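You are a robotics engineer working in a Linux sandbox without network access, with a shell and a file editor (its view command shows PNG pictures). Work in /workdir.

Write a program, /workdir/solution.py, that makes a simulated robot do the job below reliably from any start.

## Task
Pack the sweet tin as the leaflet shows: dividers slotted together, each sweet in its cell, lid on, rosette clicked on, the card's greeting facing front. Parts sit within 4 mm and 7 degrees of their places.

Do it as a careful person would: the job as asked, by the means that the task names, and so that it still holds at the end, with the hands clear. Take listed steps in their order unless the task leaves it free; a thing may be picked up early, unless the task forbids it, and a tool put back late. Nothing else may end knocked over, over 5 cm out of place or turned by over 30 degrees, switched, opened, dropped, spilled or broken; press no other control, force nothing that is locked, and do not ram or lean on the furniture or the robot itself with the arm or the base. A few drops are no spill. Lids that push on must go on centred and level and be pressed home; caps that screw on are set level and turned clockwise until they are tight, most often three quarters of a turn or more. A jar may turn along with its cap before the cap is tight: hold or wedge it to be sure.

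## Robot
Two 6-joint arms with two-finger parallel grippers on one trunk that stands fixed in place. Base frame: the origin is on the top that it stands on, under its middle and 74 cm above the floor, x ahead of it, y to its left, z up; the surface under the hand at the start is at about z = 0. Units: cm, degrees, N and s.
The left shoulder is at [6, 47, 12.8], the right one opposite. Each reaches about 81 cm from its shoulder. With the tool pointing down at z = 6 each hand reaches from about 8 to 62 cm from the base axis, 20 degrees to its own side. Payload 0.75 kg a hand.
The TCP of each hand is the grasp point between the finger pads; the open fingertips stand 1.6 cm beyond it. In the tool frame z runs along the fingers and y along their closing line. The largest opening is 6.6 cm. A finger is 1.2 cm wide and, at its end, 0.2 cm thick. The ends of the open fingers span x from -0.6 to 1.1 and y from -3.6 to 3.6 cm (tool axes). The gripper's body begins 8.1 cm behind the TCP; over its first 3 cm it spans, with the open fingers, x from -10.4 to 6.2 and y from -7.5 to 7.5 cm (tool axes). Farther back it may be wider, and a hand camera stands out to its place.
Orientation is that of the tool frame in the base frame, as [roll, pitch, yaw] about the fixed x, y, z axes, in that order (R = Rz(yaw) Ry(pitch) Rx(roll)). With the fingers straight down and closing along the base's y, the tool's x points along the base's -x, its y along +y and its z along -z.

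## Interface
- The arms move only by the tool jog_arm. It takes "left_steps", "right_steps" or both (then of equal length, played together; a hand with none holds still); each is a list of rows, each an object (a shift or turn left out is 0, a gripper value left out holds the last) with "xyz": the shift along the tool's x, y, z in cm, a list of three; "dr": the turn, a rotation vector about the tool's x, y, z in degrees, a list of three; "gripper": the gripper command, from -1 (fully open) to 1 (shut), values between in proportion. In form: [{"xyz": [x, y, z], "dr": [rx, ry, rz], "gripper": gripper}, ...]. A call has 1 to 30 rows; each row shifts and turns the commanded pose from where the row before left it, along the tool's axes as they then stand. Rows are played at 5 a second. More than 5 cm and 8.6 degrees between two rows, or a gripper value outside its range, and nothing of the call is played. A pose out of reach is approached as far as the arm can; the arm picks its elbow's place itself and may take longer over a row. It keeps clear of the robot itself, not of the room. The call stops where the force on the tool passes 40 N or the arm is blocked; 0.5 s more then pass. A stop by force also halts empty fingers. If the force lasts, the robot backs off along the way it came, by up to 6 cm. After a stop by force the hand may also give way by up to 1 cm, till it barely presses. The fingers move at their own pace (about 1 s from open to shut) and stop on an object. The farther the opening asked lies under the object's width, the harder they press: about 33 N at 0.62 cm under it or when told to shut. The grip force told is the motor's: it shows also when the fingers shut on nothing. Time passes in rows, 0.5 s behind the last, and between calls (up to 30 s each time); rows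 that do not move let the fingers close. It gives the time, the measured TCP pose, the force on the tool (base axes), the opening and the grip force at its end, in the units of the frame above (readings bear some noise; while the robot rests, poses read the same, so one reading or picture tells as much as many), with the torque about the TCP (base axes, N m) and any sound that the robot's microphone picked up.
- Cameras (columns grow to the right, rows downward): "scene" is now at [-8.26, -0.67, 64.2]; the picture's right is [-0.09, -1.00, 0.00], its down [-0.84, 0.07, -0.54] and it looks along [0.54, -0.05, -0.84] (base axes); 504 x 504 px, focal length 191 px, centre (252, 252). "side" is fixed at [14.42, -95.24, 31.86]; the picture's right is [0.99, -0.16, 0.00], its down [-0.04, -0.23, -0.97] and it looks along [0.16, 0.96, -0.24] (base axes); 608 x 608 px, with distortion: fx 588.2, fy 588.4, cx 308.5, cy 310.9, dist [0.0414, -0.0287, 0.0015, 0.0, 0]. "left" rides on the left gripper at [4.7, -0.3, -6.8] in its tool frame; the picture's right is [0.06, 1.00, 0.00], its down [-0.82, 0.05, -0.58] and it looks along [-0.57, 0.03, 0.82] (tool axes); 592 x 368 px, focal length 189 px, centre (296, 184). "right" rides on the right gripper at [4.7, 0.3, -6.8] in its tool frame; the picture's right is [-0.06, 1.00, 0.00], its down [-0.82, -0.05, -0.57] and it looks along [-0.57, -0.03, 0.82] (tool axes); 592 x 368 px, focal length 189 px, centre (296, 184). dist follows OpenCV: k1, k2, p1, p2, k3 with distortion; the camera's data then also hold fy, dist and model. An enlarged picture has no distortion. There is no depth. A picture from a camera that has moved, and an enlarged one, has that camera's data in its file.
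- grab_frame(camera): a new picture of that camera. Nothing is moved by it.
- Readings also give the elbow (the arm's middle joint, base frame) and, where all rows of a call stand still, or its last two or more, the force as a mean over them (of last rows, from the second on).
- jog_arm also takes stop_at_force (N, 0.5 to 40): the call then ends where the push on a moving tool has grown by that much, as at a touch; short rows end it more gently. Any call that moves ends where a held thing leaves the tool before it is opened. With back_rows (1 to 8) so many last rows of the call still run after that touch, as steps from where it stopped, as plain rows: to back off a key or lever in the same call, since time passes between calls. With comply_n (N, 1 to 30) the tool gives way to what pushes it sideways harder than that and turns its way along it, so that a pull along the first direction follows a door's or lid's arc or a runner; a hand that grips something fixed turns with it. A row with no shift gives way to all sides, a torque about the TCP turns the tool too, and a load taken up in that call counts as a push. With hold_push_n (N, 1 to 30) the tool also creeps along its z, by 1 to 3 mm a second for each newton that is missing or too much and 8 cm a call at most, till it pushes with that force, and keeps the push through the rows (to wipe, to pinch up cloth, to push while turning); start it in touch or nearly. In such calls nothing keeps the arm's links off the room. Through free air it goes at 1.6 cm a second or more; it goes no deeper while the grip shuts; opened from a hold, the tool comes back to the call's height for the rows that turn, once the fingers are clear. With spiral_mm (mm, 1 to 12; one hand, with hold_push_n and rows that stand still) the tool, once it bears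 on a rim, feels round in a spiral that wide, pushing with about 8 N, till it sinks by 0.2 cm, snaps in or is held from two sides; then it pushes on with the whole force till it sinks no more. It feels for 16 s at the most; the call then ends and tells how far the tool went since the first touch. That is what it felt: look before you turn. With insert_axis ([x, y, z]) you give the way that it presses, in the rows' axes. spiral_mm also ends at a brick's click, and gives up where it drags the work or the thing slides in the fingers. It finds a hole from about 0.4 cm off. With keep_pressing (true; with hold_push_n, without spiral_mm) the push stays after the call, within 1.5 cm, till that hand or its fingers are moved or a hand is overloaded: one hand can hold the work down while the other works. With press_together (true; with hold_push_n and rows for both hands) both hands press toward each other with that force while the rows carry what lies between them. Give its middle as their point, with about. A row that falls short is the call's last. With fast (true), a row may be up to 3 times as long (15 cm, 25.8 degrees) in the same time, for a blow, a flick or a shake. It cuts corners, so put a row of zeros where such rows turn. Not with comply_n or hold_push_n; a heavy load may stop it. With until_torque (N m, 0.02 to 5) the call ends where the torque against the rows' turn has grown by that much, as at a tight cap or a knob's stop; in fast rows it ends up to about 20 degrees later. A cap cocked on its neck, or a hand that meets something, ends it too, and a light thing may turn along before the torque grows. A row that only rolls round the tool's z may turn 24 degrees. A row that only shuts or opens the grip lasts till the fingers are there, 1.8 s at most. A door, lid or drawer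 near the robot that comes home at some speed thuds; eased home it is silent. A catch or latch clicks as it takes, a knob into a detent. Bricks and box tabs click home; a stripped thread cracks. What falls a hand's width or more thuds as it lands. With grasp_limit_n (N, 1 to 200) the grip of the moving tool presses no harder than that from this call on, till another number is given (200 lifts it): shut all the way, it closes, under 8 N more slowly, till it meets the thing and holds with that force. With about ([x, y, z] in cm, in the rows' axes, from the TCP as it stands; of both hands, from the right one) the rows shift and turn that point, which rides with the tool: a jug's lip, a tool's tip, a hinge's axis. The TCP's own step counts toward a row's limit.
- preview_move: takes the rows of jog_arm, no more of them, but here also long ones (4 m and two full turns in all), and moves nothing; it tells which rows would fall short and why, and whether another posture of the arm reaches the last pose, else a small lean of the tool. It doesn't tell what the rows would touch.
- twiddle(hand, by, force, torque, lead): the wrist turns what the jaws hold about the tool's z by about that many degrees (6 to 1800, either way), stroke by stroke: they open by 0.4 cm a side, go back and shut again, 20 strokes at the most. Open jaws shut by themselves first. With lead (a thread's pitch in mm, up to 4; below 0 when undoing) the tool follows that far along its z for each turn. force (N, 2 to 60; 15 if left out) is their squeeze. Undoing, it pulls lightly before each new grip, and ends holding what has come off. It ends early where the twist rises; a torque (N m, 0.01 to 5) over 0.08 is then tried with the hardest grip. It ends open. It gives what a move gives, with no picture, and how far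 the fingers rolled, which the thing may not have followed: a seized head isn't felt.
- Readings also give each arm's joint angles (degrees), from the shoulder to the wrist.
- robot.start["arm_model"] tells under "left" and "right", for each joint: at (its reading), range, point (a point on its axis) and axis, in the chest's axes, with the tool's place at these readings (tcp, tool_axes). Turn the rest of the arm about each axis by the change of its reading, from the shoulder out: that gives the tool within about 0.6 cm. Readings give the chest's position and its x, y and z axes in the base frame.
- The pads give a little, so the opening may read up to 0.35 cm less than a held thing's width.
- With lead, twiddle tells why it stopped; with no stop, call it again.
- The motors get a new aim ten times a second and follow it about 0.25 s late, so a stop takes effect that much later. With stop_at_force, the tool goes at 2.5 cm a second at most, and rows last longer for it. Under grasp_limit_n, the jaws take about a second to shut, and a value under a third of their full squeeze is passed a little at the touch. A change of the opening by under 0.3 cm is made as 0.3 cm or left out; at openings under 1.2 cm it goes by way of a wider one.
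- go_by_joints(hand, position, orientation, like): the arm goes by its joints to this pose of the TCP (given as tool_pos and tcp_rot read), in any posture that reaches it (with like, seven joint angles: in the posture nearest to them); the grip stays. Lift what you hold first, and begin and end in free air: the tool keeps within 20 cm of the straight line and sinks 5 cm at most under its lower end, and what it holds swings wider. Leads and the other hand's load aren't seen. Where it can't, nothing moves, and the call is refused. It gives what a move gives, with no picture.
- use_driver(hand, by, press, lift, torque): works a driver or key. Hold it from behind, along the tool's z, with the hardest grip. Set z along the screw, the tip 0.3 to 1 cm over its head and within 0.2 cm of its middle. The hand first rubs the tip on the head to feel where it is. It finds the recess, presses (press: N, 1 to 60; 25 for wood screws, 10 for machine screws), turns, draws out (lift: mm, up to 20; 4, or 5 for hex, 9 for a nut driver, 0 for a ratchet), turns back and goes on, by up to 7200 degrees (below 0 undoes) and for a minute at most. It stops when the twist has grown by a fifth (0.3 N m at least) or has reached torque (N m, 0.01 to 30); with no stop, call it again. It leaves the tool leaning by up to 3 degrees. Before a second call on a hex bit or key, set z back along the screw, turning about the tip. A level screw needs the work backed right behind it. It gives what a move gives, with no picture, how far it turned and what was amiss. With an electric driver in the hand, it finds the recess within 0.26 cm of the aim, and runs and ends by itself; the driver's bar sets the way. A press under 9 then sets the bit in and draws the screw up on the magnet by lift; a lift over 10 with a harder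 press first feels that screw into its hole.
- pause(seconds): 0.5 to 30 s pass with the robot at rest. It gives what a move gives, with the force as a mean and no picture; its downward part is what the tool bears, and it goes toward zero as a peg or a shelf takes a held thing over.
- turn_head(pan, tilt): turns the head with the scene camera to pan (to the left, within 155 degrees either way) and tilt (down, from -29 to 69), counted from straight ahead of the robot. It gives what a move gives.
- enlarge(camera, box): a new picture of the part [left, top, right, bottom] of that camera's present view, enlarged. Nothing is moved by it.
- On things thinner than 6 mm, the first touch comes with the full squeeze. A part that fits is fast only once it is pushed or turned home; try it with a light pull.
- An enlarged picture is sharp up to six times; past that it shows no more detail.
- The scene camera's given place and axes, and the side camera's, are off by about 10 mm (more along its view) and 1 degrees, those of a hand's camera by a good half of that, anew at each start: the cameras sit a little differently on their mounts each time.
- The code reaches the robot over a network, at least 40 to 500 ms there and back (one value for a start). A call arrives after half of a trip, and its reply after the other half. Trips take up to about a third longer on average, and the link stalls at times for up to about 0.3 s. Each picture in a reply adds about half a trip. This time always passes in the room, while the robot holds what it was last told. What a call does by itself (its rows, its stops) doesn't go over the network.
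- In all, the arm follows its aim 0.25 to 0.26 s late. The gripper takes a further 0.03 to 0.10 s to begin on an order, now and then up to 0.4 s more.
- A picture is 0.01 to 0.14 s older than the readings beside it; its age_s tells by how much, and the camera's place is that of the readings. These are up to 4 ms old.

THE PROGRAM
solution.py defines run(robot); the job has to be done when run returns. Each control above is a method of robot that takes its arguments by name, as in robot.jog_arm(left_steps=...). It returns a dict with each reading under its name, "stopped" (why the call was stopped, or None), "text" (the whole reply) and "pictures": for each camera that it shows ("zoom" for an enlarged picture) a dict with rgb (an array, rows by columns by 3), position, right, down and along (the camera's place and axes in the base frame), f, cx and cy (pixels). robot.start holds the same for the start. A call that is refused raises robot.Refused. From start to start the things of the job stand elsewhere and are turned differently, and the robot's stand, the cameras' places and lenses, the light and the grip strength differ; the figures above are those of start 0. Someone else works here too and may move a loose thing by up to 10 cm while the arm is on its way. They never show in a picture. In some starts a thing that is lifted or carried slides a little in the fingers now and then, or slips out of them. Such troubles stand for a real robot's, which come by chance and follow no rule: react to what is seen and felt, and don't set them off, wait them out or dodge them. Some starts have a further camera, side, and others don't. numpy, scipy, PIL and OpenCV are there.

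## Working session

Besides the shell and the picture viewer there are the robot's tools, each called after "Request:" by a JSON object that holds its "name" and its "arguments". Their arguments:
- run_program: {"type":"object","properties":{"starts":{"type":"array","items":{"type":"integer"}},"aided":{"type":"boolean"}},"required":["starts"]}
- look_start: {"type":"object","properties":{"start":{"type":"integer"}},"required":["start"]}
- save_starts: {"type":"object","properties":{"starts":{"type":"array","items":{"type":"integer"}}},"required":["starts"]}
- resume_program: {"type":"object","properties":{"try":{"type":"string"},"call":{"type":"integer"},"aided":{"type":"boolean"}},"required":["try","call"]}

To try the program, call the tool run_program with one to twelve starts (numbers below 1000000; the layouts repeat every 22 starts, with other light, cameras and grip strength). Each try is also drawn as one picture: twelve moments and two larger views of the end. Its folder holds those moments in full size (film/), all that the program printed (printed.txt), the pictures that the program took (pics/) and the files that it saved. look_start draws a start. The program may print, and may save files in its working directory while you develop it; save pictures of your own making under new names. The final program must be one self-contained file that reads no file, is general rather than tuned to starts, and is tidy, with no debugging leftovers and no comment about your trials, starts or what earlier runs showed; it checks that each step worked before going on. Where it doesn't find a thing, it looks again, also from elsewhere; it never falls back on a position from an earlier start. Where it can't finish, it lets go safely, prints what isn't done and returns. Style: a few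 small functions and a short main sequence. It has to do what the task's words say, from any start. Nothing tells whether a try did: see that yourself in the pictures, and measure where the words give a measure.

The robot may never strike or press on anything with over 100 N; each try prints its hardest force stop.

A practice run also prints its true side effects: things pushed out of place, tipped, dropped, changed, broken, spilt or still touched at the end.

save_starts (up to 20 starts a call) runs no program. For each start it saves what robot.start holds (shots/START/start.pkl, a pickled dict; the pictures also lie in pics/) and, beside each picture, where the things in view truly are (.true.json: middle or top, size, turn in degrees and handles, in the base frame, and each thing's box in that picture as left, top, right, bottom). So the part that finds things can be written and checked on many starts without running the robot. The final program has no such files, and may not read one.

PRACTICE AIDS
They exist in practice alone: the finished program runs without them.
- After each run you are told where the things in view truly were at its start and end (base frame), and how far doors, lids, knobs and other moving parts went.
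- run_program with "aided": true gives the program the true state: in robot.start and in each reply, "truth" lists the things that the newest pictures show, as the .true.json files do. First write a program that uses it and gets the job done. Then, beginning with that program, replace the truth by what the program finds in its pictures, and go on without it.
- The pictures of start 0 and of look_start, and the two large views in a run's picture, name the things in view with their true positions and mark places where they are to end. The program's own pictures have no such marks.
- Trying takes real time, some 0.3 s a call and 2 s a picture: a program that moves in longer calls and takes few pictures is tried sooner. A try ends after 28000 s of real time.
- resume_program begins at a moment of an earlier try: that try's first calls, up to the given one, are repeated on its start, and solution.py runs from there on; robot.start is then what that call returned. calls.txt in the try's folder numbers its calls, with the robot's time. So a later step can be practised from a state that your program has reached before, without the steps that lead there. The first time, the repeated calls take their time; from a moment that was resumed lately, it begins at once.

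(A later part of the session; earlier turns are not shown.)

```bash
cd /workdir && cat src/c_vision.py src/d_things.py
```

```text
# ---------------------------------------------------------------- seeing

class View:
    """A picture and the place of its camera."""

    def __init__(self, picture, place, gains=1.):
        self.rgb, self.f, self.place = (picture['rgb'] * gains).astype(np.float32), picture['f'], place
        self.centre = np.array([picture['cx'], picture['cy']]) - 0.5
        self.size = np.array(self.rgb.shape[1::-1])

    def project(self, points):
        """Pixels of points given in the camera's frame."""
        return self.centre + self.f * points[..., :2] / np.maximum(points[..., 2:], 0.3)

    def pixels(self, points):
        return self.project(apply(inv(self.place), points))

    def colours(self, pixels):
        pixels = pixels.astype(np.float32)
        return cv2.remap(self.rgb, pixels[..., 0], pixels[..., 1], cv2.INTER_LINEAR)


def read_place(picture):
    return frame(picture['position'], np.transpose([picture['right'], picture['down'], picture['along']]))


def box(xs, ys, zs):
    return np.array([[x, y, z] for x in xs for y in ys for z in zs], float)


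def rings(*radii_and_heights):
    turn = np.linspace(0, 2 * np.pi, 28, endpoint=False)
    return np.vstack([np.c_[r * np.cos(turn), r * np.sin(turn), 0 * turn + z] for r, z in radii_and_heights])


def in_front(points, near=0.8):
    """The corners of a convex body, cut off just before the lens."""
    ahead = points[:, 2] > near
    a, b = points[ahead][:, None], points[~ahead][None]
    cuts = a + (b - a) * (near - a[..., 2:]) / (b[..., 2:] - a[..., 2:])
    return np.vstack([points[ahead], cuts.reshape(-1, 3)])


def outline(view, parts, T, covers=()):
    """Points (in the thing's frame) and outward normals along the silhouette of convex parts at T.

    What lies behind covers (convex bodies in the room) is left out."""
    to_camera = inv(view.place) @ T
    bodies = [apply(to_camera, p) for p in parts] + [apply(inv(view.place), c) for c in covers]
    hulls, points, normals, owners = [], [np.zeros((0, 3))], [np.zeros((0, 2))], []
    for k, corners in enumerate(map(in_front, bodies)):
        if len(corners) < 3:
            continue
        corners = corners[cv2.convexHull(view.project(corners).astype(np.float32), returnPoints=False)[:, 0]]
        start = view.project(corners)
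        side = np.roll(start, -1, 0) - start
        length = norm(side, axis=1) + 1e-9
        normal = side[:, ::-1] * [1, -1] / length[:, None]
        hulls.append((k, normal, (start * normal).sum(1)))
        if k < len(parts):
            run = np.r_[0, np.cumsum(length)]
            at = np.arange(1.5, run[-1], 3)
            e = np.searchsorted(run, at) - 1
            a, b, t = corners[e], np.roll(corners, -1, 0)[e], ((at - run[e]) / length[e])[:, None]
            wa, wb = (1 - t) / a[:, 2:], t / b[:, 2:]
            points.append((a * wa + b * wb) / (wa + wb))
            normals.append(normal[e])
            owners += [k] * len(e)
    points, normals, owners = np.vstack(points), np.vstack(normals), np.array(owners)
    pixels = view.project(points)
    free = ((pixels > 4) & (pixels < view.size - 5)).all(1)
    for k, normal, level in hulls:
        free[free] = (owners[free] == k) | (((pixels + normals)[free] @ normal.T - level).max(1) > 1)
    return apply(inv(to_camera), points[free]), normals[free]


def robot_black(rgb):
    return (rgb.max(-1) < 58) & (np.ptp(rgb, axis=-1) < 11)


def find_edges(view, pixels, normals, thing, reach):
    """How far along each normal the thing ends (NaN if not within reach), and if the robot hides it."""
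    steps = np.arange(-reach - 3.5, reach + 3.6, 0.5)
    rgb = view.colours(pixels[:, None] + normals[:, None] * steps[:, None])
    fall, rows = thing.ends(rgb[:, :-6], rgb[:, 6:]), np.arange(len(pixels))
    merit = np.minimum(fall, 0.6 * fall.max(1, keepdims=True)) * (1.5 - abs(steps[3:-3]) / (reach + 2))
    at = np.argmax(merit + 0.05 * fall, 1) + 3
    for _ in range(2):
        at = np.clip(at, 4, len(steps) - 5)
        window = rgb[rows[:, None], at[:, None] + np.arange(-4, 5)]
        contrast = window[:, :1] - window[:, -1:]
        share = ((window - window[:, -1:]) * contrast).sum(2) / ((contrast ** 2).sum(2) + 1e-6)
        offset = steps[at] - 2.25 + 0.5 * np.clip(share, 0, 1).sum(1)
        at = np.round(2 * (offset - steps[0])).astype(int)
    found, hidden = fall.max(1) > 0, np.zeros(len(pixels), bool)
    if not isinstance(thing, Fingers):
        hidden = np.where(found, robot_black(window[:, -1]), robot_black(rgb[:, len(steps) // 2]))
    return np.where(found & ~hidden, offset, np.nan), hidden


class Fit:
    """The pose near guess at which a thing's silhouette lies best on the pictures.

    spread is the doubt about the guess (cm and degrees, in the thing's frame), slack how far (cm)
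    edges are looked for at first; quality is the share of the silhouette in sight that was found."""

    def __init__(self, views, thing, guess, spread, slack=1., covers=(), pivot=(0, 0, 0)):
        x, spread = np.zeros(6), np.maximum(spread, 1e-3) * 3.
        self.pose, self.quality, self.seen, self.doubt = guess, 0., 0, spread

        def moved(x):
            return guess @ pose(*pivot) @ pose(*x) @ inv(pose(*pivot))

        for share in (1, 1, 0.7, 0.4, 0.2, 0.1, 0, 0):
            edges, self.seen = [], 0
            for view in views:
                eye = (inv(self.pose) @ view.place)[:3, 3]
                points, normals = outline(view, thing.parts(eye), self.pose, covers)
                used = thing.shows(points, eye)
                if used.any():
                    points, normals = points[used], normals[used]
                    reach = np.clip(round(max(share * slack, thing.roughness) * view.f / norm(eye)), 2, 80)
                    pixels = view.pixels(apply(self.pose, points))
                    offset, hidden = find_edges(view, pixels, normals, thing, reach)
                    found = np.isfinite(offset)
                    level = (pixels * normals).sum(1) + offset
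                    edges.append((view, points[found], normals[found], level[found], reach / 2))
                    self.seen += (~hidden).sum()
            if sum(len(e[1]) for e in edges) < 8:
                self.quality = 0.
                return

            def misses(x):
                return np.concatenate([(view.pixels(apply(moved(x), points)) * normals).sum(1) - level
                                       for view, points, normals, level, _ in edges])

            scale = np.concatenate([np.full(len(e[1]), e[4]) for e in edges])
            x, information = least_squares(lambda x: misses(x) / scale, x, spread, 1.)
            self.pose = moved(x)
        self.edges, self.misses = edges, misses(x)
        self.quality = (abs(self.misses) < 1.3 * scale).sum() / self.seen / thing.plainness
        self.doubt = np.sqrt(np.diag(inv(information + np.diag(1 / spread ** 2))))


def label_share(views, thing, T):
    """How much of the thing's label shows its ink with the thing at T; NaN if no view faces it."""
    shares = []
    for view in views:
        eye = (inv(T) @ view.place)[:3, 3] - thing.label.mean(0)
        rgb = view.colours(view.pixels(apply(T, thing.label)[None]))[0]
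        if eye @ thing.label_side > 0.2 * norm(eye) and robot_black(rgb).mean() < 0.3:
            shares.append(np.mean(thing.ink(rgb) > 0))
    return np.mean(shares) if shares else np.nan


def right_way_round(views, thing, T):
    """T or T turned half round, whichever has the label on the side where the pictures show it."""
    if thing.label is None:
        return T
    ways = [T, T @ pose(rz=180)]
    return ways[np.argmax(np.nan_to_num([label_share(views, thing, way) for way in ways], nan=0.04))]


def colour_map(views, colour, middle, half, height, cell):
    """Seen from above, at that height: 1 where that colour shows, -1 where another does, else 0."""
    xs, ys = (np.arange(m - h, m + h, cell) for m, h in zip(middle, half))
    points = np.stack([*np.meshgrid(xs, ys), np.full((len(ys), len(xs)), height)], -1)
    marks = np.zeros(points.shape[:2], np.float32)
    for view in views:
        rgb = view.colours(view.pixels(points))
        shown = ~robot_black(rgb)
        marks[shown] = np.sign(colour(rgb))[shown]
    return points, marks


def search(views, thing, middle, half, avoid=(), cell=0.2, most=8):
    """Poses in a region, the likeliest first, at which the thing's colour fills its footprint."""
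    margin = thing.extent[0] / 2 + 2
    points, marks = colour_map(views, thing.colour, middle, np.add(half, margin), thing.map_height, cell)
    for T, extent in avoid:
        marks[(abs(apply(inv(T), points)[..., :2]) < np.divide(extent, 2)).all(-1)] = -1
    span = np.arange(-int(margin / cell), int(margin / cell) + 1) * cell
    grid = np.stack([*np.meshgrid(span, span), np.zeros((len(span), len(span)))], -1)
    yaws = np.arange(0, 180, 3) if thing.extent[0] != thing.extent[1] else [0]
    scores = []
    for yaw in yaws:
        inside, around = thing.footprint(apply(pose(rz=-yaw), grid))
        kernel = (inside / inside.sum() - around / around.sum()) / 2
        scores.append(cv2.filter2D(marks, -1, kernel.astype(np.float32), borderType=cv2.BORDER_CONSTANT))
    best, turn = np.max(scores, 0), np.argmax(scores, 0)
    best[(abs(points[..., :2] - middle) > half).any(-1)] = 0
    found = []
    while len(found) < most and best.max() > 0.25:
        at = np.unravel_index(best.argmax(), best.shape)
        found.append(pose(*points[at][:2], thing.rest_height, rz=yaws[turn[at]]))
        best[(abs(apply(inv(found[-1]), points)[..., :2]) < np.maximum(np.divide(thing.extent, 2), 2)).all(-1)] = 0
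    return found


# ---------------------------------------------------------------- the things of the job

TRAY = 0.4


def blend(rgb, *mixes, margin=2):
    """A score that is above zero for a colour where all these mixes of red, green and blue are."""
    return ((rgb @ np.transpose(mixes).astype(np.float32)).min(-1) - margin) / (rgb.sum(-1) + 30)


def pinch(x, z, yaw=0., tilt=0., roll=0.):
    """The tool's pose when the ends of its pads pinch at that place on a thing."""
    return pose(x, 0, z, rz=yaw) @ pose(rx=roll) @ hand(0, 0, 0, 0, tilt) @ pose(x=-0.41, z=-1.1)


class Thing:
    """Colour and shape of a thing, in a frame at the middle of its underside with x along it."""
    rest_height, oblong, squeeze, details, blends_in, roughness = 0., True, 200, (), True, 0.05
    label, label_side, lookout, push, spiral, drop, plainness = None, (0, -1, 0), None, 0, 0, 0., 1.

    def shows(self, points, eye):
        """Which points of the silhouette can be told by colour."""
        return np.ones(len(points), bool)

    def ends(self, inner, outer):
        """How plainly the thing ends between these colours, taken in steps outward across its edge."""
        inner, outer = self.colour(inner), self.colour(outer)
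        return np.where((inner > 0) & (outer < 0), inner - outer, 0)

    def footprint(self, points):
        """Where, seen from above, the thing's colour is to be and where not."""
        return abs(self.beyond(points) + 0.15) < 0.3, abs(abs(self.beyond(points)) - 1.6) < 0.4

    def beyond(self, points):
        """How far points lie outside the thing's outline, seen from above."""
        return (abs(points[..., :2]) - np.divide(self.extent, 2)).max(-1)

    def distance(self, points):
        return np.maximum(self.beyond(points), points[..., 2] - self.height)


class Fingers(Thing):
    def __init__(self, opening):
        self.opening = opening

    @staticmethod
    def colour(rgb):
        return (62 - rgb.max(-1)) / (rgb.max(-1) + 40)

    def parts(self, eye):
        blade = np.array([[1.517, 1.639, -1.6], [0.901, 0.18, 1.6], [0.901, 0, 1.61], [-0.082, 0, 1.59],
                          [-1.545, 0.4, -2.4]]) + [0, self.opening / 2, 0]
        return [blade, blade * [1, -1, 1]]

    def shows(self, points, eye):
        return points[:, 2] > -1.5

    def corners(self):
        """Points along the edges of both fingers, from their ends up."""
        return np.vstack([box([-0.08 - 0.33 * up, 0.9 + 0.19 * up],
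                              np.outer([-1, 1], self.opening / 2 + np.array([0, 0.18 + 0.46 * up])).ravel(), [1.6 - up])
                          for up in np.arange(0, 4, 0.15)])


class Tin(Thing):
    name, extent, height, floor, wall, map_height = 'tin', (22.6, 17.1), 4.57, 0.6, 0.29, 4.4
    width, opening = wall, 2.
    label = box(np.arange(-4, 4, 0.1), [-extent[1] / 2], np.arange(1.2, 3.8, 0.1))

    @staticmethod
    def colour(rgb):
        return blend(rgb, (1, -1.1, 0), (1, 0, -1.4))

    @staticmethod
    def ink(rgb):
        return blend(rgb, (0, 0.75, -1), (1, -1, 0))

    def parts(self, eye):
        (x, y), walls = np.divide(self.extent, 2), []
        for s in (-1, 1):
            walls += [box([s * x, s * (x - self.wall)], [-y, y], [self.floor * (s * eye[0] < x), self.height]),
                      box([-x, x], [s * y, s * (y - self.wall)], [self.floor * (s * eye[1] < y), self.height])]
        return walls

    def shows(self, points, eye):
        across = (abs(points[:, :2]) - np.divide(self.extent, 2)).argmax(1)
        steep = abs(eye - points)[range(len(points)), across] > 0.33 * norm(eye - points, axis=1)
        return (points[:, 2] > self.height - 0.3) | (points[:, 2] > 0.1) & steep

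    def distance(self, points):
        return np.maximum(super().distance(points), -self.wall - self.beyond(points))


class GlazedTin(Tin):
    """The tin as it shows through the lid's window."""
    name = 'tin under the lid'

    @staticmethod
    def colour(rgb):
        return blend(rgb, (1, -0.97, 0), (0, -0.78, 1))

    def shows(self, points, eye):
        return (points[:, 2] > self.height - 0.3) & (self.beyond(points) > -0.1)


class Divider(Thing):
    height, rest_height, map_height = 2.4, TRAY, 2.
    width, opening, release = 0.2, 1.8, 1.1
    turns, play, heights = (0, 180), (0.3, 0.03, 0.02, 0.2, 2, 0.4), (4.4, 3.)
    lookout, rest, tolerance = hand(0, -1.6, 7.5, 90, -15), (0.1, 0.02, 0.5, 0, 1.5, 0.1), 0.12

    def __init__(self, name, length):
        self.name, self.extent = name, (length, 0.2)
        self.details = [box([s * length / 2 - 2, s * length / 2 + 2], [-1, 1], [0, 3.5]) for s in (-1, 1)]
        self.grasps = [pinch(4.2 - length / 2, 1.9, 0, tilt) for tilt in (0, 10, 20, -10)]

    @staticmethod
    def colour(rgb):
        return blend(rgb, (0, 0.76, -1), (1, -0.92, 0), (-1, 1.85, -1))

    def parts(self, eye):
        x = self.extent[0] / 2
        return [np.vstack([box([-x, x], [-0.1, 0.1], [0.2, 2.2]), box([0.2 - x, x - 0.2], [-0.1, 0.1], [0, 2.4])])]

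    def footprint(self, points):
        beyond, beside = abs(points[..., 0]) - self.extent[0] / 2, abs(points[..., 1])
        return ((beyond < 0) & (beside < 0.25),
                (beyond < 0) & (abs(beside - 1.75) < 0.15) | (abs(beyond - 1.4) < 0.6) & (beside < 1.5))


class Lid(Thing):
    name, rest_height, map_height = 'lid', TRAY, 1.7
    turns, label, label_side = (0,), box(np.arange(-1.5, 1.6, 0.1), [6., 6.2, 6.4], [1.7, 2.]), (0, 0, 1)
    extent, rim, bar, plate, knob, height, slot = (23.45, 17.95), 1.33, 0.33, 1.2, 3., 3.8, 6.2
    width, opening, release, push, seat = 2.2, 4., 1.5, 24, 3.6
    play, heights, tolerance = (0.1, 0.1, 0.1, 1, 1, 1), (3., 1.5), 0.1
    grasps, rest = [pinch(0, 2, yaw) for yaw in range(0, 360, 45)], (0.2, 0.2, 0.4, 1.5, 1.5, 0.5)

    @staticmethod
    def colour(rgb):
        glint = (rgb[..., :2].min(-1) - 220) / 300
        return np.maximum(blend(rgb, (0.36, 0.34, -1), (-1, 1.7, 0)), glint)

    @staticmethod
    def ink(rgb):
        return blend(rgb, (0.3, 0.3, -1))

    def shows(self, points, eye):
        return abs(self.beyond(points) + 0.7) > 0.6

    def parts(self, eye):
        (x, y), bars = np.divide(self.extent, 2), []
        for s in (-1, 1):
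            bars += [box([s * x, s * (x - self.bar)], [-y, y], [self.rim * (s * eye[0] < x), self.rim]),
                     box([-x, x], [s * y, s * (y - self.bar)], [self.rim * (s * eye[1] < y), self.rim])]
        return bars + [rings((1.1, self.plate), (1.1, self.knob - 0.1), (1., self.knob)),
                       rings((0.3, self.knob), (0.3, self.height - 0.1), (0.2, self.height)),
                       box([-1.8, 1.8], [self.slot - 0.45, self.slot + 0.45], [self.plate, 2.4])]


class ClosedTin(Lid):
    """The tin with its lid on, known by that lid."""
    name, rest_height, map_height = 'closed tin', 0., Lid.seat + Lid.rim

    def parts(self, eye):
        return [part + [0, 0, self.seat] for part in super().parts(eye)]


class Round(Thing):
    """A thing turned about its upright axis, given by pairs of radius and height."""
    oblong, turns, rest_height = False, range(0, 360, 15), TRAY

    def __init__(self, name, profile, mixes):
        self.name, self.profile, self.mixes = name, np.array(profile), mixes
        self.extent, self.height = (2 * self.profile[:, 0].max(),) * 2, self.profile[-1, 1]
        self.map_height = 0.8 * self.height + TRAY

    def colour(self, rgb):
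        return blend(rgb, *self.mixes)

    def parts(self, eye):
        return [rings(*self.profile)]

    def beyond(self, points):
        return norm(points[..., :2], axis=-1) - self.extent[0] / 2

    def footprint(self, points):
        return self.beyond(points) < -0.2, abs(self.beyond(points) - 1.1) < 0.4


class Sweet(Round):
    play, heights, tolerance, drop = (0.2, 0.03, 0.2, 0, 0, 0), (4.4, 1.), 0.15, 0.1
    width, opening, release, squeeze, blends_in = 3.5, 5., 0.6, 3, False
    grasps = [pinch(0, 2.6, 0, tilt) for tilt in (0, 10, 20, -10)]
    rest = (0.4, 0.4, 0.1, 0, 0, 0)
    details = [box([-2.4, 2.4], [-2.4, 2.4], [1.5, 3])]

    def shows(self, points, eye):
        return points[:, 2] > 1.65

    def ends(self, inner, outer):
        step = norm(inner - outer, axis=-1) / (norm(inner, axis=-1) + 30)
        sharp = (self.colour(inner) > 0) & (step > np.where(self.colour(outer) < 0, 0.1, 0.3))
        return step * sharp * (np.arange(sharp.shape[1]) < sharp.argmax(1)[:, None] + 7)


class Rosette(Round):
    play, heights, tolerance, drop = (0.1, 0.03, 0.1, 0, 0, 0), (2.5, 1.2), 0.1, 0.7
    width, opening, release, push, spiral, blends_in = 3.2, 4.8, 1.2, 25, 4, False
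    grasps = [pinch(0, 0.9, 0, tilt) for tilt in (0, 10, 20)]
    rest, roughness = (0.2, 0.2, 0.3, 0, 0, 0), 0.18
    details = [box([-2.4, 2.4], [-2.4, 2.4], [0, 2])]


class Card(Thing):
    name, extent, height, rest_height, map_height = 'card', (7., 0.2), 4.5, TRAY, 2.6
    width, opening, release, turns, plainness = 0.2, 1.4, 1.6, (0,), 0.8
    play, heights, tolerance = (0.2, 0.03, 0.05, 0.2, 0.3, 0.4), (3., 1.6), 0.1
    grasps = [pose(rz=turn) @ pinch(x, 3.6, 0, tilt, roll) for turn in (0, 180)
              for x, tilt in ((-1, 0), (2.5, 25)) for roll in (0, 5, -5, 10, -10)]
    lookout, rest = hand(0, -0.5, 7.5, 90, -15), (0.4, 0.05, 0.2, 0.3, 1, 0.5)
    details = [box([-4.7, 4.7], [-1, 1], [0, 5])]
    label = box(np.arange(-3, 3, 0.1), [-0.1], np.arange(0.3, 3.8, 0.1))

    @staticmethod
    def colour(rgb):
        glint = (rgb.min(-1) - 220) / 300
        return np.maximum(blend(rgb, (1, -0.905, 0), (0.1, -0.78, 1), (0.05, 0.86, -1), margin=0), glint)

    @staticmethod
    def ink(rgb):
        return blend(rgb, (1, -1.3, 0))

    def parts(self, eye):
        return [box(*np.outer(self.extent, [-0.5, 0.5]), [0, self.height])]

    def footprint(self, points):
        beyond, beside = abs(points[..., 0]) - self.extent[0] / 2, abs(points[..., 1])
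        return (beyond < 0) & (beside < 0.5), abs(np.maximum(beyond, beside) - 2.2) < 0.4


BALL = [(1.75 * np.cos(a), 1.85 + 1.6 * np.sin(a)) for a in np.radians(np.arange(-20, 90, 15))]
DRUM = [(1.68, 1.2), (1.68, 2.9), (1.57, 3.12), (1.32, 3.22)]
SWEETS = {'R': Sweet('carrot barfi', DRUM, [(1, -1.95, 0), (0, 0.85, -1)]),
          'Y': Sweet('besan laddoo', BALL, [(1, -0.77, -1), (-1, 1.7, 0), (0, 0.62, -1)]),
          'G': Sweet('pista peda', DRUM, [(-1, 0.98, 0), (0, 0.68, -1)]),
          'W': Sweet('coconut laddoo', BALL, [(1, -0.91, 0), (0, 1.1, -1), (-0.75, 0, 1)])}
ROSETTE = Rosette('rosette', [(1.62, 0), (1.62, 1.05), (1.52, 1.35), (0.4, 1.85)], [(1, -1.15, 0), (0, 0.7, -1)])
TIN, GLAZED_TIN, CLOSED_TIN, LID, CARD = Tin(), GlazedTin(), ClosedTin(), Lid(), Card()
LONG, SHORT = Divider('long divider', 21.8), Divider('short divider', 16.3)
FREE, ON_TABLE = (2, 2, 2, 5, 5, 5), (2, 2, 0, 0, 0, 5)
```

```bash
cd /workdir && cat src/e_cameras.py src/f_bench.py
```

```text
# ---------------------------------------------------------------- cameras and their calibration

class Camera:
    """The head's camera or, with arm, that hand's."""

    def __init__(self, robot, arm=None):
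        self.robot, self.arm, self.name = robot, arm, arm.side if arm else 'scene'
        self.levelling, self.gains, self.wide = np.eye(4), np.ones(3), None

    def view(self, picture):
        place, arm = read_place(picture), self.arm
        if arm is None:
            return View(picture, self.levelling @ place, self.gains)
        q = arm.inverse(pose(*-arm.camera_bias) @ place @ inv(MOUNTS[arm.side]), arm.q)
        arm.q = arm.q if q is None else q
        return View(picture, arm.tool @ arm.mount, self.gains)

    def look(self):
        self.wide = self.view(self.robot.grab_frame(camera=self.name)['pictures'][self.name])
        return self.wide

    def balance(self, view, tin):
        """Sets the colour gains by the cream floor of the empty tin."""
        floor = apply(tin, box(np.arange(-8, 8, 0.5), np.arange(-5, 5, 0.5), [TIN.floor]))
        rgb = view.colours(view.pixels(floor[None]))[0] / self.gains
        rgb = rgb[(rgb.min(1) > 90) & (rgb.max(1) < 248)]
        if len(rgb) > 30:
            self.gains = np.array([1.01, 1, 0.895]) / np.median(rgb / rgb[:, 1:2], 0)

    def zoom(self, points):
        """An enlarged picture that takes in these points, as they lay in the last wide one."""
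        pixels, size = self.wide.pixels(points), self.wide.size
        low, high = np.clip(pixels.min(0), 0, size), np.clip(pixels.max(0), 0, size)
        span = np.round(size * np.clip(((high - low) / size).max(), 1 / 6, 0.9))
        corner = np.clip(np.round((low + high - span) / 2), 0, size - span)
        reply = self.robot.enlarge(camera=self.name, box=np.r_[corner, corner + span].astype(int).tolist())
        return self.view(reply['pictures']['zoom'])

    def study(self, thing, T):
        """A wide picture, and enlarged ones of the thing's fine parts."""
        return [self.look()] + [self.zoom(apply(T, detail)) for detail in thing.details]

    def zoom_on(self, thing, T, margin=2.):
        corners = np.vstack(thing.parts(np.zeros(3)))
        return self.zoom(apply(T, box(*np.c_[corners.min(0) - margin, corners.max(0) + margin])))


def best_fit(views, thing, guess, spread, slack=1., covers=(), pivot=(0, 0, 0), enough=0.85):
    """A fit from the guess or, if that is not good enough, the best from places round it as well."""
    shifts, fits = 0.5 * slack * np.eye(3)[np.array(spread[:3]) > 0.12], []
    for shift in [np.zeros(3), *shifts, *-shifts]:
        fits.append(Fit(views, thing, guess @ pose(*shift), spread, slack, covers, pivot))
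        if fits[-1].quality > enough and fits[-1].seen > 40:
            break
    return max(fits, key=lambda fit: fit.quality * min(fit.seen, 40) + (fit is fits[0]))


def on_table(T):
    return pose(T[0, 3], T[1, 3], rz=heading(T))


def fit_mount(arm):
    """Finds how the camera sits on the hand from the outline of the fingers."""
    fingers = Fingers(arm.grip(4.3))
    views = [arm.camera.look(), arm.camera.zoom(apply(arm.tool, box([-1, 3], [-5, 5], [-1, 2])))]
    for view in views:
        view.place = MOUNTS[arm.side]
    fit = best_fit(views, fingers, np.eye(4), (0.5, 0.5, 0.5, 0.12, 0.12, 0.12), 1.1, enough=1)
    if fit.quality < 0.7:
        raise Trouble('the %s fingers are not to be made out' % arm.side)
    arm.mount = arm.mount_by_fingers = inv(fit.pose) @ MOUNTS[arm.side]


def fit_joint_offsets(arm, tin, sightings):
    """Sets the arm's base and joint offsets so that it sees the tin where it is, from every posture."""

    def misses(x):
        arm.base = pose(*arm.shoulder) @ pose(x[0], x[1], x[2], rz=x[3]) @ pose(*-arm.shoulder)
        arm.offsets, arm.mount = np.r_[0, x[4:9]], pose(*x[9:]) @ arm.mount_by_fingers
        return np.concatenate([twist(inv(tin) @ arm.true_pose(q) @ arm.mount @ seen) / np.hypot(doubt, floor)
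                               for q, seen, doubt in sightings])

    floor = np.array([0.05, 0.05, 0.05, 0.15, 0.15, 0.15])
    spread = np.array([1.5, 1.5, 0.15, 2, 1.5, 1.5, 3, 2, 2, 0.04, 0.04, 0.04, 0.15, 0.15, 0.15])
    x = least_squares(misses, np.zeros(15), spread, 1e3)[0]
    return misses(least_squares(misses, x, spread, 4.)[0])


# ---------------------------------------------------------------- the bench

TABLE = (29, 2), (27, 52)


def bodies(things):
    return [apply(T, part) for thing, T in things for part in thing.parts(np.zeros(3))]


def apart(thing, A, B):
    """How far any corner of the thing moves between two poses."""
    corners = box(*np.outer(thing.extent, [-0.5, 0.5]) * thing.oblong, [0, thing.height])
    return norm(apply(A, corners) - apply(B, corners), axis=1).max()


class Bench:
    """The robot, its last survey of the table, and the tin with what has gone into it."""

    def __init__(self, robot):
        self.robot, self.scene = robot, Camera(robot)
        self.arms = Arm(robot, 'left'), Arm(robot, 'right')
        self.views, self.loose = [], {}
        self.tin, self.ready, self.packed, self.errand = None, False, [], None

    @property
    def closed(self):
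        return any(thing is LID for thing, _ in self.packed)

    def contents(self, tin=None):
        return [(thing, (self.tin if tin is None else tin) @ place) for thing, place in self.packed]

    def looks(self, tin, others=()):
        """What the tin is known by just now, and the bodies that hide parts of that."""
        lids = [(thing, T) for thing, T in others if thing is LID]
        if self.closed:
            return CLOSED_TIN, bodies([*others, *[entry for entry in self.contents(tin) if entry[0] is ROSETTE]])
        return (GLAZED_TIN, bodies(lids)) if lids else (TIN, bodies([*others, *self.contents(tin)]))

    def park(self, but=None):
        for arm in self.arms:
            if arm is not but:
                arm.park()

    def survey(self):
        """Pictures the table from the head in enlarged tiles, with the arms out of the way."""
        self.park()
        self.scene.look()
        self.views = [self.scene.zoom(box([x, x + 29], [y, y + 38], [0, 4])) for x in (2, 29) for y in (-53, -17, 19)]
        self.loose = {}

    def find(self, thing):
        """Where such things stand outside the tin, going by the last survey."""
        if thing not in self.loose:
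            spread, self.loose[thing] = (1, 1, 0.2, 0, 0, 8 * thing.oblong), []
            for guess in search(self.views, thing, *TABLE, [(self.tin, np.add(LID.extent, 1))], most=10):
                fit = Fit(self.views, thing, guess, spread, 1.2)
                if fit.quality > 0.75 and all(norm((fit.pose - T)[:2, 3]) > 2 for T in self.loose[thing]):
                    self.loose[thing].append(right_way_round(self.views, thing, fit.pose))
        return self.loose[thing]

    def locate_tin(self):
        """Finds the tin with the head's camera and levels that camera by it; gives the picture."""
        self.park()
        wide = self.scene.look()
        for guess in search([wide], CLOSED_TIN if self.closed else TIN, *TABLE, cell=0.3, most=3):
            if self.tin is not None and abs(wrap(heading(guess) - heading(self.tin))) > 90:
                guess = guess @ pose(rz=180)
            if not self.packed:
                self.scene.balance(wide, guess)
            view, (shell, covers) = self.scene.zoom_on(TIN, guess, 3), self.looks(guess)
            fit = Fit([view], shell, guess, FREE, 1.5, covers)
            if fit.quality > 0.7:
                self.tin = on_table(fit.pose)
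                self.scene.levelling = self.tin @ inv(fit.pose) @ self.scene.levelling
                view.place = self.tin @ inv(fit.pose) @ view.place
                return view
        raise Trouble('the tin is not to be seen')

    def sight_tin(self, views, others=()):
        """The tin's pose as a hand's camera has it, with those other things before it."""
        shell, covers = self.looks(self.tin, others)
        fit = Fit(views, shell, self.tin, (0.3, 0.3, 0.1, 0.3, 0.3, 0.7), 1., covers)
        if fit.quality < 0.6:
            raise Trouble('the tin is not where it was')
        self.tin = on_table(fit.pose)
        return fit.pose


# ---------------------------------------------------------------- taking and putting

PADS = (0.41, 0, 1.1)


class Errand:
    """A thing's way into the tin: the arm, its grasp on the thing and the goal in the tin's frame."""

    def __init__(self, thing, arm, grasp, goal):
        self.thing, self.arm, self.grasp, self.goal, self.arrived = thing, arm, grasp, goal, False


def crowding(tool, fingers, things):
    """A cost that grows as the fingers, with the tool at that pose, come near those things."""
    gap = min(thing.distance(apply(inv(T) @ tool, fingers)).min() for thing, T in things)
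    return 15 * max(0, 0.35 - gap) ** 2


def plan(bench, thing, sources, place):
    """The easiest errand from one of the sources to the place in the tin, and that source."""
    inside = [(TIN, bench.tin), *bench.contents()]
    around = inside + [(other, T) for other, poses in bench.loose.items() for T in poses]

    def rank(arm, grasp, poses, opening, things):
        fingers, ranked = Fingers(opening).corners(), []
        for T in poses:
            cost = arm.effort(raised(T @ grasp, thing.heights[0]))
            if cost < 100:
                near = [(other, P) for other, P in things if other is TIN or 1 < norm((P - T)[:2, 3]) < 14]
                ranked.append((cost + crowding(T @ grasp, fingers, near), T))
        return sorted(ranked, key=lambda entry: entry[0])[:3]

    options = []
    for arm in bench.arms:
        for grasp in thing.grasps:
            picks = rank(arm, grasp, [T @ pose(rz=turn) for T in sources for turn in thing.turns], thing.opening, around)
            puts = rank(arm, grasp, [bench.tin @ place @ pose(rz=turn) for turn in thing.turns],
                        thing.width + thing.release, inside)
            options += [(a + b + norm(grasp[:2, 2]), arm, T, grasp, P) for a, T in picks for b, P in puts]
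    for cost, arm, T, grasp, P in sorted(options, key=lambda option: option[0])[:24]:
        arm.grip(thing.opening)
        if all(arm.reaches(raised(Q @ grasp, thing.heights[0]), Q @ grasp) for Q in (T, P)):
            print('plan', thing.name, arm.side, round(cost, 2), twist(T), twist(P), twist(pose(ry=180) @ grasp)[3:])  #D
            return Errand(thing, arm, grasp, inv(bench.tin) @ P), T
    raise Trouble('no hand can bring the %s to its place' % thing.name if sources else 'no %s is to be seen' % thing.name)


def centred(thing, held):
    """The pose in the hand that a thing takes on as the pads close on it."""
    if thing.width == thing.extent[1] and thing.oblong:
        twisted = np.degrees(np.cross(held[:3, 1] * np.sign(held[1, 1]), [0, 1, 0]))
        held = pose(*PADS, *twisted) @ inv(pose(*PADS)) @ held
    return pose(y=-held[1, 3]) @ held


def take(bench, arm, thing, T, grasp):
    """Steers the hand down to the thing by sight and grips it."""
    bench.park(but=arm)
    arm.grip(thing.opening)
    in_tin = inv(bench.tin) @ T

    def sight(T, slack=1.5):
        if thing is not TIN and TIN.beyond(in_tin[:3, 3]) < 0:
            return bench.sight_tin([arm.camera.look()], [(thing, T)]) @ in_tin
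        fit = best_fit(arm.camera.study(thing, T), thing, T, (1, 1, 0.3, 0, 0, 4 * thing.oblong), slack)
        if fit.quality < 0.6 or fit.seen < 20:
            raise Trouble('the %s is not where it was' % thing.name)
        return fit.pose

    clear = thing.height - apply(grasp, [0, 0, 1.6])[2] + 0.7
    arm.travel(raised(T @ grasp, clear + 2.5), 9)
    for height in (clear, 0):
        for _ in range(4):
            before, T = T, sight(T)
            if height or apart(thing, before, T) < 0.4:
                break
            arm.move(raised(T @ grasp, clear), 2., 0.15)
        arm.move(raised(T @ grasp, height), 2. if height else 0.7, 0.15)
    T = sight(T, 0.6)
    if norm((T @ grasp - arm.tool)[:3, 3]) > 0.8:
        raise Trouble('the %s is not between the fingers' % thing.name)
    width = arm.grip(0, thing.squeeze)
    print('took', thing.name, width, twist(inv(T @ grasp) @ arm.tool).round(2))  #D
    if not thing.width - 0.4 < width < thing.width + 0.3:
        raise Trouble('the fingers did not close on the %s' % thing.name)
    arm.load = centred(thing, inv(arm.tool) @ T)


def let_go(arm, gap):
    """Opens the fingers by that much and draws them up."""
    arm.load = None
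    arm.grip(min(arm.opening + gap, FULL_OPENING))
    arm.rise(4.)


def carry(bench, errand):
    """Draws the thing up from where it stood and brings it over its goal."""
    arm, thing = errand.arm, errand.thing
    top = max(T[2, 3] + other.height for other, T in [(CARD, pose(z=TRAY)), *bench.contents()])
    arm.rise(2., 0.7)
    arm.travel(raised(bench.tin @ errand.goal, thing.heights[0] + 0.4) @ inv(arm.load),
               top + 1.3 + (arm.tool - arm.tool @ arm.load)[2, 3])


def line_up(bench, errand):
    """Lowers the held thing in stages, lining it up by sight at each; gives its goal in the room."""
    arm, thing, stage = errand.arm, errand.thing, 0
    for _ in range(12):
        views = arm.camera.study(thing, arm.tool @ arm.load)
        tin = bench.sight_tin(views[:1], [(thing, arm.tool @ arm.load)])
        fit = best_fit(views, thing, arm.tool @ arm.load, thing.play, 0.8,
                       bodies(bench.contents(tin)) * thing.blends_in, apply(inv(arm.load), PADS), 0.6)
        if fit.quality < 0.4:
            raise Trouble('the %s is not to be made out in the hand' % thing.name)
        arm.load, goal = inv(arm.tool) @ fit.pose, tin @ errand.goal
        print('stage', stage, 'miss', twist(inv(raised(goal, thing.heights[stage])) @ fit.pose), 'held', twist(pose(ry=180) @ arm.load))  #D
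        stage += apart(thing, fit.pose, raised(goal, thing.heights[stage])) < 2 * thing.tolerance
        if stage == len(thing.heights):
            return goal
        arm.move(raised(goal, thing.heights[stage]) @ inv(arm.load), 0.6, 0.7 * thing.tolerance)
    raise Trouble('the %s does not line up' % thing.name)


def put(bench, errand):
    """Sets the held thing in its place, presses it home if it is a tight fit, and lets go."""
    arm, thing = errand.arm, errand.thing
    carry(bench, errand)
    errand.arrived = True
    goal = line_up(bench, errand)
    arm.move(raised(goal, thing.drop) @ inv(arm.load), 0.6, None if thing.push else 0.7 * thing.tolerance)
    print('down', twist(inv(goal) @ arm.tool @ arm.load), arm.reply[arm.side + '_ft_force'])  #D
    if thing.push:
        arm.press(thing.push, **({'spiral_mm': thing.spiral} if thing.spiral else {}))
        print('pressed', twist(inv(goal) @ arm.tool @ arm.load), arm.reply[arm.side + '_ft_force'], said(arm))  #D
        arm.anchor()
        print('eased', twist(inv(goal) @ arm.tool @ arm.load), arm.reply[arm.side + '_ft_force'])  #D
    let_go(arm, thing.release)


def inspect(bench, errand):
    """The pose in the tin's frame at which the thing has come to rest; None if it is not by its goal."""
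    arm, thing, goal = errand.arm, errand.thing, bench.tin @ errand.goal
    if thing.lookout is None:
        lookout = raised(goal @ errand.grasp, 4.)
    else:
        lookout = min((goal @ pose(rz=turn) @ thing.lookout for turn in (0, 180)), key=arm.effort)
        arm.grip(FULL_OPENING)
    if norm(twist(inv(lookout) @ arm.tool)) > 4:
        arm.move(lookout)
    views = arm.camera.study(thing, goal)
    tin = bench.sight_tin(views[:1], [(thing, goal)])
    fit = best_fit(views, thing, tin @ errand.goal, thing.rest, 1., bodies(bench.contents(tin)) * thing.blends_in)
    print('inspect', thing.name, round(fit.quality, 2), twist(inv(tin @ errand.goal) @ fit.pose))  #D
    return inv(tin) @ right_way_round(views, thing, fit.pose) if fit.quality > 0.45 else None
```

```bash
cd /workdir && cat src/g_job.py; cat dev/dbg.py dev/exp.py solution.py build.py
```

```text
# ---------------------------------------------------------------- getting ready

FAR_STATIONS = [(-12, 8, 14, -50, 0), (-8, 8, 13, -90, 0), (-10, 14, 12, -60, 0)]
STATIONS = [(0, 6, 12, -90, 0), (2, 12, 15, -100, -10), (-4, 5, 11, 0, 0), (0, -2, 12, 60, 20), (6, 6, 11, -160, 10),
            (0, 18, 13, -80, 0)]


def calibrate(bench, arm, stations):
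    """Learns the arm's joint offsets by looking at the tin from stations about it; gives the views."""
    (x, y), s, sightings, views = bench.tin[:2, 3], arm.sign, [], []
    bench.park(but=arm)
    arm.grip(FULL_OPENING)
    for dx, dy, z, yaw, tilt in stations:
        T = hand(x + dx, y + dy * s, z, yaw * s, tilt)
        if arm.reaches(T):
            arm.travel(T, 9)
            views.append(arm.camera.look())
            fit = Fit(views[-1:], TIN, bench.tin, FREE, 1.5 if sightings else 3.)
            if fit.quality > 0.6:
                arm.camera.balance(views[-1], fit.pose)
                sightings.append((arm.q, inv(views[-1].place) @ fit.pose, fit.doubt))
                views[-1].place = bench.tin @ inv(fit.pose) @ views[-1].place
                misses = fit_joint_offsets(arm, bench.tin, sightings)
    if len(sightings) < 0.6 * len(views) or not views or np.std(misses) > 2.5:
        raise Trouble('the %s hand does not see the tin where it should be' % arm.side)
    print('calibrated', arm.side, len(sightings), np.std(misses).round(2), arm.offsets.round(2), twist(arm.base).round(2))  #D
    return views


def find_berth(bench):
    """A free place for the tin, square to the robot, where both hands reach all over it."""
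    points, _ = colour_map([], None, (21, 0), (14, 26), 0, 0.2)
    rgb = np.max([view.colours(view.pixels(points)) for view in bench.views], 0)
    tint = cv2.blur(rgb / (rgb[..., 1:2] + 1), (3, 3))
    own = (TIN.beyond(apply(inv(bench.tin), points)) < 0.2) | (TIN.beyond(apply(inv(bench.tin), points - [2.5, 0, 0])) < 0.2)
    taken = (abs(tint - np.median(tint[~own], 0)).max(-1) > 0.08) & ~own
    taken = points[cv2.morphologyEx(taken.astype(np.uint8), cv2.MORPH_OPEN, np.ones((5, 5))) > 0]
    places = [pose(20, y, rz=90 * round(heading(bench.tin) / 90)) for y in np.arange(-8, 10, 0.2)]
    return max(places, key=lambda T: TIN.beyond(apply(inv(T), taken)).min(initial=1.) - 0.05 * abs(T[1, 3] - 2))


def draw_tin_near(bench):
    """Where the tin stands off its berth, a free hand takes it by a wall and slides it there."""
    goal = find_berth(bench)
    print('tin', twist(bench.tin), 'berth', twist(goal))  #D
    if bench.closed or apart(TIN, bench.tin, goal) < 3:
        return
    walls = [pose(rz=90 * k) @ pose(x=(TIN.extent[k % 2] - TIN.wall) / 2) for k in range(4)]
    grasps = [wall @ hand(0, 0, TIN.height + 0.4, yaw) for wall in walls for yaw in (-90, 90)]
    cost, arm, grasp = min(((arm.effort(bench.tin @ G) + arm.effort(goal @ G) + 0.1 * (bench.tin @ G)[0, 3], arm, G)
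                            for arm in bench.arms if arm.load is None for G in grasps), key=lambda option: option[0])
    if cost > 100:
        return
    if not bench.ready:
        calibrate(bench, arm, FAR_STATIONS)
    take(bench, arm, TIN, bench.tin, grasp)
    arm.load, start = None, on_table(arm.tool @ inv(grasp))
    for share in (0.3, 0.65, 1):
        arm.move(start @ pose(*share * twist(inv(start) @ goal)) @ grasp, 1.5, 0.3 if share == 1 else None)
    let_go(arm, TIN.opening)
    bench.locate_tin()


def get_ready(bench):
    """Brings the tin within reach, tunes both arms by it and finds its front."""
    bench.robot.turn_head(pan=0, tilt=58)
    bench.locate_tin()
    bench.survey()
    for arm in bench.arms:
        fit_mount(arm)
    draw_tin_near(bench)
    before = bench.tin
    views = [view for arm in bench.arms for view in calibrate(bench, arm, STATIONS)] + [bench.locate_tin()]
    if apart(TIN, before, bench.tin) > 0.5:
        raise Trouble('the tin has moved')
    bench.tin, bench.ready = right_way_round(views, TIN, bench.tin), True
    print('ready', twist(bench.tin))  #D


# ---------------------------------------------------------------- the job

CHART = ['RGWR', 'YRYG', 'WYGW']
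STEPS = ([(LONG, pose(0, y, TIN.floor)) for y in (2.75, -2.75)]
         + [(SHORT, pose(x, 0, TIN.floor, rz=90)) for x in (-5.5, 0, 5.5)]
         + [(sweet, pose(5.5 * c - 8.25, 5.5 - 5.5 * r, TIN.floor))
            for letter, sweet in SWEETS.items() for r in range(3) for c in range(4) if CHART[r][c] == letter]
         + [(LID, pose(z=LID.seat)), (ROSETTE, pose(z=LID.seat + LID.knob)),
            (CARD, pose(0, LID.slot, LID.seat + LID.plate))])


def seated(errand, found):
    miss = twist(inv(errand.goal) @ found)
    return norm(miss[:2]) < 0.33 and miss[2] < 0.35 and norm(miss[3:]) < 4


def install(bench, thing, place):
    """Brings one thing to its place, going on from wherever an earlier go was broken off."""
    for _ in range(4):
        errand = bench.errand
        if errand is None or errand.arm.load is None:
            found = inspect(bench, errand) if errand and errand.arrived else None
            if found is not None and seated(errand, found):
                bench.packed.append((thing, errand.goal))
                bench.errand = None
                return
            if found is None and not bench.loose.get(thing):
                bench.survey()
            bench.errand, source = plan(bench, thing, bench.find(thing) if found is None else [bench.tin @ found], place)
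            bench.errand.arrived = found is not None
            bench.loose[thing] = [T for T in bench.find(thing) if norm((T - source)[:2, 3]) > 1]
            take(bench, bench.errand.arm, thing, source, bench.errand.grasp)
        put(bench, bench.errand)
    raise Trouble('the %s does not sit right' % thing.name)


def draw_back(bench):
    """Takes both hands up and out of the way; a hand that holds something keeps it."""
    for arm in bench.arms:
        if arm.tool[2, 3] < 12:
            if arm.load is None:
                arm.grip(min(arm.opening + 0.8, FULL_OPENING))
            arm.rise(12 - arm.tool[2, 3])
    bench.park()


def persist(bench, step, *details):
    """Does a step; after any trouble, draws back, takes stock and tries again."""
    for go in range(6):
        try:
            if go:
                draw_back(bench)
            if go and bench.ready:
                bench.locate_tin()
                bench.survey()
                draw_tin_near(bench)
            return step(bench, *details)
        except (Trouble, bench.robot.Refused) as error:
            print('TROUBLE', error)  #D
            trouble = error
    raise Trouble(trouble)


def run(robot):
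    bench = Bench(robot)
    try:
        persist(bench, get_ready)
        for thing, place in STEPS:
            persist(bench, install, thing, place)
    except Trouble as trouble:
        print('Not done, as %s: %s' % (trouble, ', '.join(thing.name for thing, _ in STEPS[len(bench.packed):])))
    bench.park()


def said(arm):  #D
    return [l for l in arm.reply['text'].split('\n') if not l.startswith(('left_', 'right_', 'time', 'chest', 'head'))]  #D
from sol import *
import pickle, json, glob, sys
sys.path.insert(0,'/workdir')
from mont import mont
np.set_printoptions(precision=2,suppress=True,linewidth=180)
def bgr(view,scale=1): return cv2.resize(np.clip(view.rgb[...,::-1],0,255).astype(np.uint8),None,fx=scale,fy=scale,interpolation=cv2.INTER_CUBIC)
def dot(im,p,c,scale,r=1): cv2.circle(im,tuple(np.round((p+.5)*scale-.5).astype(int).tolist()),r,c,-1)
def draw(view,fit=None,scale=1,im=None):
    if im is None: im=bgr(view,scale)
    k=0
    for v,P,N,l,_ in getattr(fit,'edges',[]):
        r=fit.misses[k:k+len(P)]; k+=len(P)
        if v is view:
            for p,e in zip(view.pixels(apply(fit.pose,P)),r): dot(im,p,(0,255,0) if abs(e)<.6 else (255,255,0) if e>0 else (255,0,255),scale,0 if scale<2 else 1)
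    return im
def draw_model(view,thing,T,scale=1,im=None,c=(255,0,0)):
    if im is None: im=bgr(view,scale)
    P,N=outline(view,thing.parts((inv(T)@view.place)[:3,3]),T)
    for p in view.pixels(apply(T,P)): dot(im,p,c,scale,0 if scale<2 else 1)
    return im
def truth(n):
    T={}
    for f in glob.glob(f'/workdir/shots/{n%22}/pics/*.true.json'):
        for t in json.load(open(f))['things']: T[(t['name'],tuple(t['centre']))]=t
    return list(T.values())
def load(run): return pickle.load(open(glob.glob(f'/workdir/runs/{run}*/log.pkl')[0],'rb'))
def scene_views(n):
    log=load(f'007_start{n}'); P=[list(r['pictures'].values())[0] for k,_,r,_ in log if k in('grab_frame','enlarge')]
    S=Camera(None); V=[S.view(p) for p in P]
    c=search(V[:1],TIN,(30,0),(22,25),cell=.3); S.balance(V[0],c[0]); V=[S.view(p) for p in P]
    f=Fit(V[1:],TIN,c[0],FREE,1.5); S.levelling=on_table(f.pose)@inv(f.pose)
    return [S.view(p) for p in P],on_table(f.pose),f
def sdf(view,parts,T,px):
    out=[]
    for p in parts:
        c=in_front(apply(inv(view.place)@T,p))
        if len(c)<3: continue
        a=view.project(c); a=a[cv2.convexHull(a.astype(np.float32),returnPoints=False)[:,0]]
        d=np.roll(a,-1,0)-a; n=d[:,::-1]*[1,-1]/(norm(d,axis=1)[:,None]+1e-9)
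        out.append((px@n.T-(a*n).sum(1)).max(1))
    return np.min(out,0)
def shape_fit(groups,make,p0,spread,rounds=4,slack=.6,ps=.3):
    """groups: list of [views, pose]"""
    p0=np.array(p0,float); p=p0.copy(); n=len(p); T0=[g[1] for g in groups]; X=np.zeros((len(groups),6))
    for it in range(rounds):
        th=make(*p); data=[]; fits=[]
        for g,(V,T) in enumerate(groups):
            T=T0[g]@pose(*X[g]); f=Fit(V,th,T,np.zeros(6),slack); fits.append(f)
            for v in V:
                P,N=outline(v,th.parts((inv(T)@v.place)[:3,3]),T); u=th.shows(P,(inv(T)@v.place)[:3,3]); P,N=P[u],N[u]
                if len(P)==0: continue
                px=v.pixels(apply(T,P)); off,_=find_edges(v,px,N,th,max(3,int(slack/2**it*v.f/norm((inv(T)@v.place)[:3,3])))); ok=np.isfinite(off)
                data.append((g,v,(px+N*off[:,None])[ok]))
        def fun(z):
            th=make(*(p0+z[:n])); return np.concatenate([sdf(v,th.parts((inv(T0[g])@v.place)[:3,3]),T0[g]@pose(*z[n+6*g:n+6*g+6]),px) for g,v,px in data])
        z,A=least_squares(fun,np.r_[p-p0,X.ravel()],np.r_[np.ones(n)*ps,np.tile(np.maximum(spread,1e-3),len(groups))],max(1.5,8/2**it),4)
        p=p0+z[:n]; X=z[n:].reshape(-1,6); r=fun(z)
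    print('shape',np.round(p,3).tolist(),len(r),(abs(r)<1.5).mean().round(2),r[abs(r)<1.5].std().round(2))
    return make(*p),[T@pose(*x) for T,x in zip(T0,X)]
def mosaics():
    for d in sorted(glob.glob('/workdir/runs/014_*')+glob.glob('/workdir/runs/007_*'),key=lambda d:int(d.split('start')[1])):
        log=pickle.load(open(d+'/log.pkl','rb'))
        yield int(d.split('start')[1]),[list(r['pictures'].values())[0] for k,_,r,_ in log if k in('grab_frame','enlarge')],d
import sol, os
TR={'n':0,'on':True}
def keep(v):
    if not hasattr(v,'file') or not os.path.exists(f'fits/{v.file}'):
        TR['v']=TR.get('v',0)+1; v.file=f"v{TR['v']}.png"; cv2.imwrite('fits/'+v.file,v.rgb.round().clip(0,255).astype(np.uint8),[cv2.IMWRITE_PNG_COMPRESSION,1])
    return v.file,v.f,v.centre,v.place
def note(f,views,thing,guess,spread,slack=1.,covers=(),pivot=(0,0,0),enough=0):
    if not TR['on'] or isinstance(thing,Fingers): return
    TR['n']+=1; os.makedirs('fits',exist_ok=True)
    if len(views)<=3: print(f"  #{TR['n']} {thing.name} q{f.quality:.2f} n{f.seen} d",twist(inv(guess)@f.pose))
    elif f.quality>.5: print(f"  #{TR['n']} scene {thing.name} q{f.quality:.2f} n{f.seen}",twist(f.pose)[[0,1,2,5]])
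    pickle.dump(([keep(v) for v in views],thing.name,guess,spread,slack,list(covers),pivot),open(f"fits/{TR['n']}.pkl",'wb'))
def trace():
    init,best=sol.Fit.__init__,sol.best_fit
    def new(self,*a,**k):
        init(self,*a,**k); note(self,*a,**k)
    def newbest(*a,**k):
        on=TR['on']; TR['on']=False
        try: f=best(*a,**k)
        finally: TR['on']=on
        note(f,*a,**k); return f
    sol.Fit.__init__=new; sol.best_fit=newbest
def checkpoints(robot):
    persist=sol.persist
    def new(bench,*a):
        persist(bench,*a); views=bench.views; bench.views=[]; loose=bench.loose; bench.loose={}
        W=[(c,c.wide) for c in (bench.scene,*[x.camera for x in bench.arms])]
        for c,_ in W: c.wide=None
        save_state(robot,bench,'s%d'%len(bench.packed)); bench.views=views; bench.loose=loose
        for c,w in W: c.wide=w
        sys.stdout.flush()
    sol.persist=new
def go_on(robot,run,k):
    call=int([l for l in open(glob.glob(f'/workdir/runs/{run}*/printed.txt')[0]) if l.startswith(f'STATE s{k} ')][0].split()[3])
    b=load_state(robot,run,f's{k}',call)
    for a in b.arms: a.take(robot.jog_arm(left_steps=[{}]))
    return b
def things(): return {t.name:t for t in (TIN,GLAZED_TIN,CLOSED_TIN,LID,CARD,LONG,SHORT,ROSETTE,*SWEETS.values())}
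def refit(run,k):
    V,name,guess,spread,slack,covers,P=pickle.load(open(glob.glob(f'/workdir/runs/{run}*/fits/{k}.pkl')[0],'rb'))
    d=glob.glob(f'/workdir/runs/{run}*/fits/')[0]
    V=[View({'rgb':cv2.imread(d+a) if isinstance(a,str) else a,'f':f,'cx':c[0]+.5,'cy':c[1]+.5},p) for a,f,c,p in V]
    return V,things()[name],guess,spread,slack,covers,P
def show(run,ks,cols=3,scale=1,out='/workdir/v/a.png'):
    ims=[]
    for k in ks:
        a=refit(run,k); f=best_fit(*a)
        for v in a[0]:
            im=draw_model(v,a[1],f.pose,scale); im=draw(v,f,scale,im); cv2.putText(im,f'{k} q{f.quality:.2f}',(5,15),0,.5,(0,255,255)); ims.append(im)
    mont(ims,cols,out)
def save_state(robot,bench,tag,**extra):
    objs=[bench,bench.scene,*bench.arms,*[a.camera for a in bench.arms]]
    for o in objs: o.robot=None
    pickle.dump((bench,extra,TR['n']),open(f'state_{tag}.pkl','wb'))
    for o in objs: o.robot=robot
    print('STATE',tag,'call',len(robot.log)-1+TR.get('base',0),'time',max(a.reply['time'] for a in bench.arms))
def load_state(robot,run,tag,call=0):
    TR['base']=call
    bench,extra,n=pickle.load(open(glob.glob(f'/workdir/runs/{run}*/state_{tag}.pkl')[0],'rb'))
    for o in [bench,bench.scene,*bench.arms,*[a.camera for a in bench.arms]]: o.robot=robot
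    T=things(); bench.packed=[(T[t.name],p) for t,p in bench.packed]; bench.loose={T[t.name]:v for t,v in bench.loose.items()}
    for a in bench.arms: a.load=getattr(a,'load',None); a.command=None
    bench.ready=getattr(bench,'ready',True); bench.errand=getattr(bench,'errand',None)
    if bench.errand: bench.errand.thing=T[bench.errand.thing.name]
    return bench
def basin(run,k,amp,n=10,spread=None,slack=None):
    V,th,g,sp,sl,cv,pv=refit(run,k); rng=np.random.default_rng(0)
    sp=sp if spread is None else spread; sl=slack or sl
    f0=Fit(V,th,g,sp,sl,cv,pv); print(k,th.name,'q%.2f'%f0.quality,f0.seen,twist(inv(g)@f0.pose),f0.doubt)
    F=[Fit(V,th,f0.pose@pose(*rng.uniform(-1,1,6)*amp),sp,sl,cv,pv) for _ in range(n)]
    print('   ',' '.join(f'{f.quality*100:.0f}:{apart(th,f.pose,f0.pose):.2f}' for f in F))
from dbg import *
def main(robot):
    trace(); checkpoints(robot)
    sol.run(robot)
    print('\n'*400)
import sys; sys.path.insert(0,'/workdir/dev')
from base import Rec
import exp
def run(robot):
    robot=Rec(robot)
    try: exp.main(robot)
    finally: robot.save()
import glob,sys
src=''.join(open(f).read() for f in sorted(glob.glob('/workdir/src/*.py')))
open('/workdir/dev/sol.py','w').write(src)
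```

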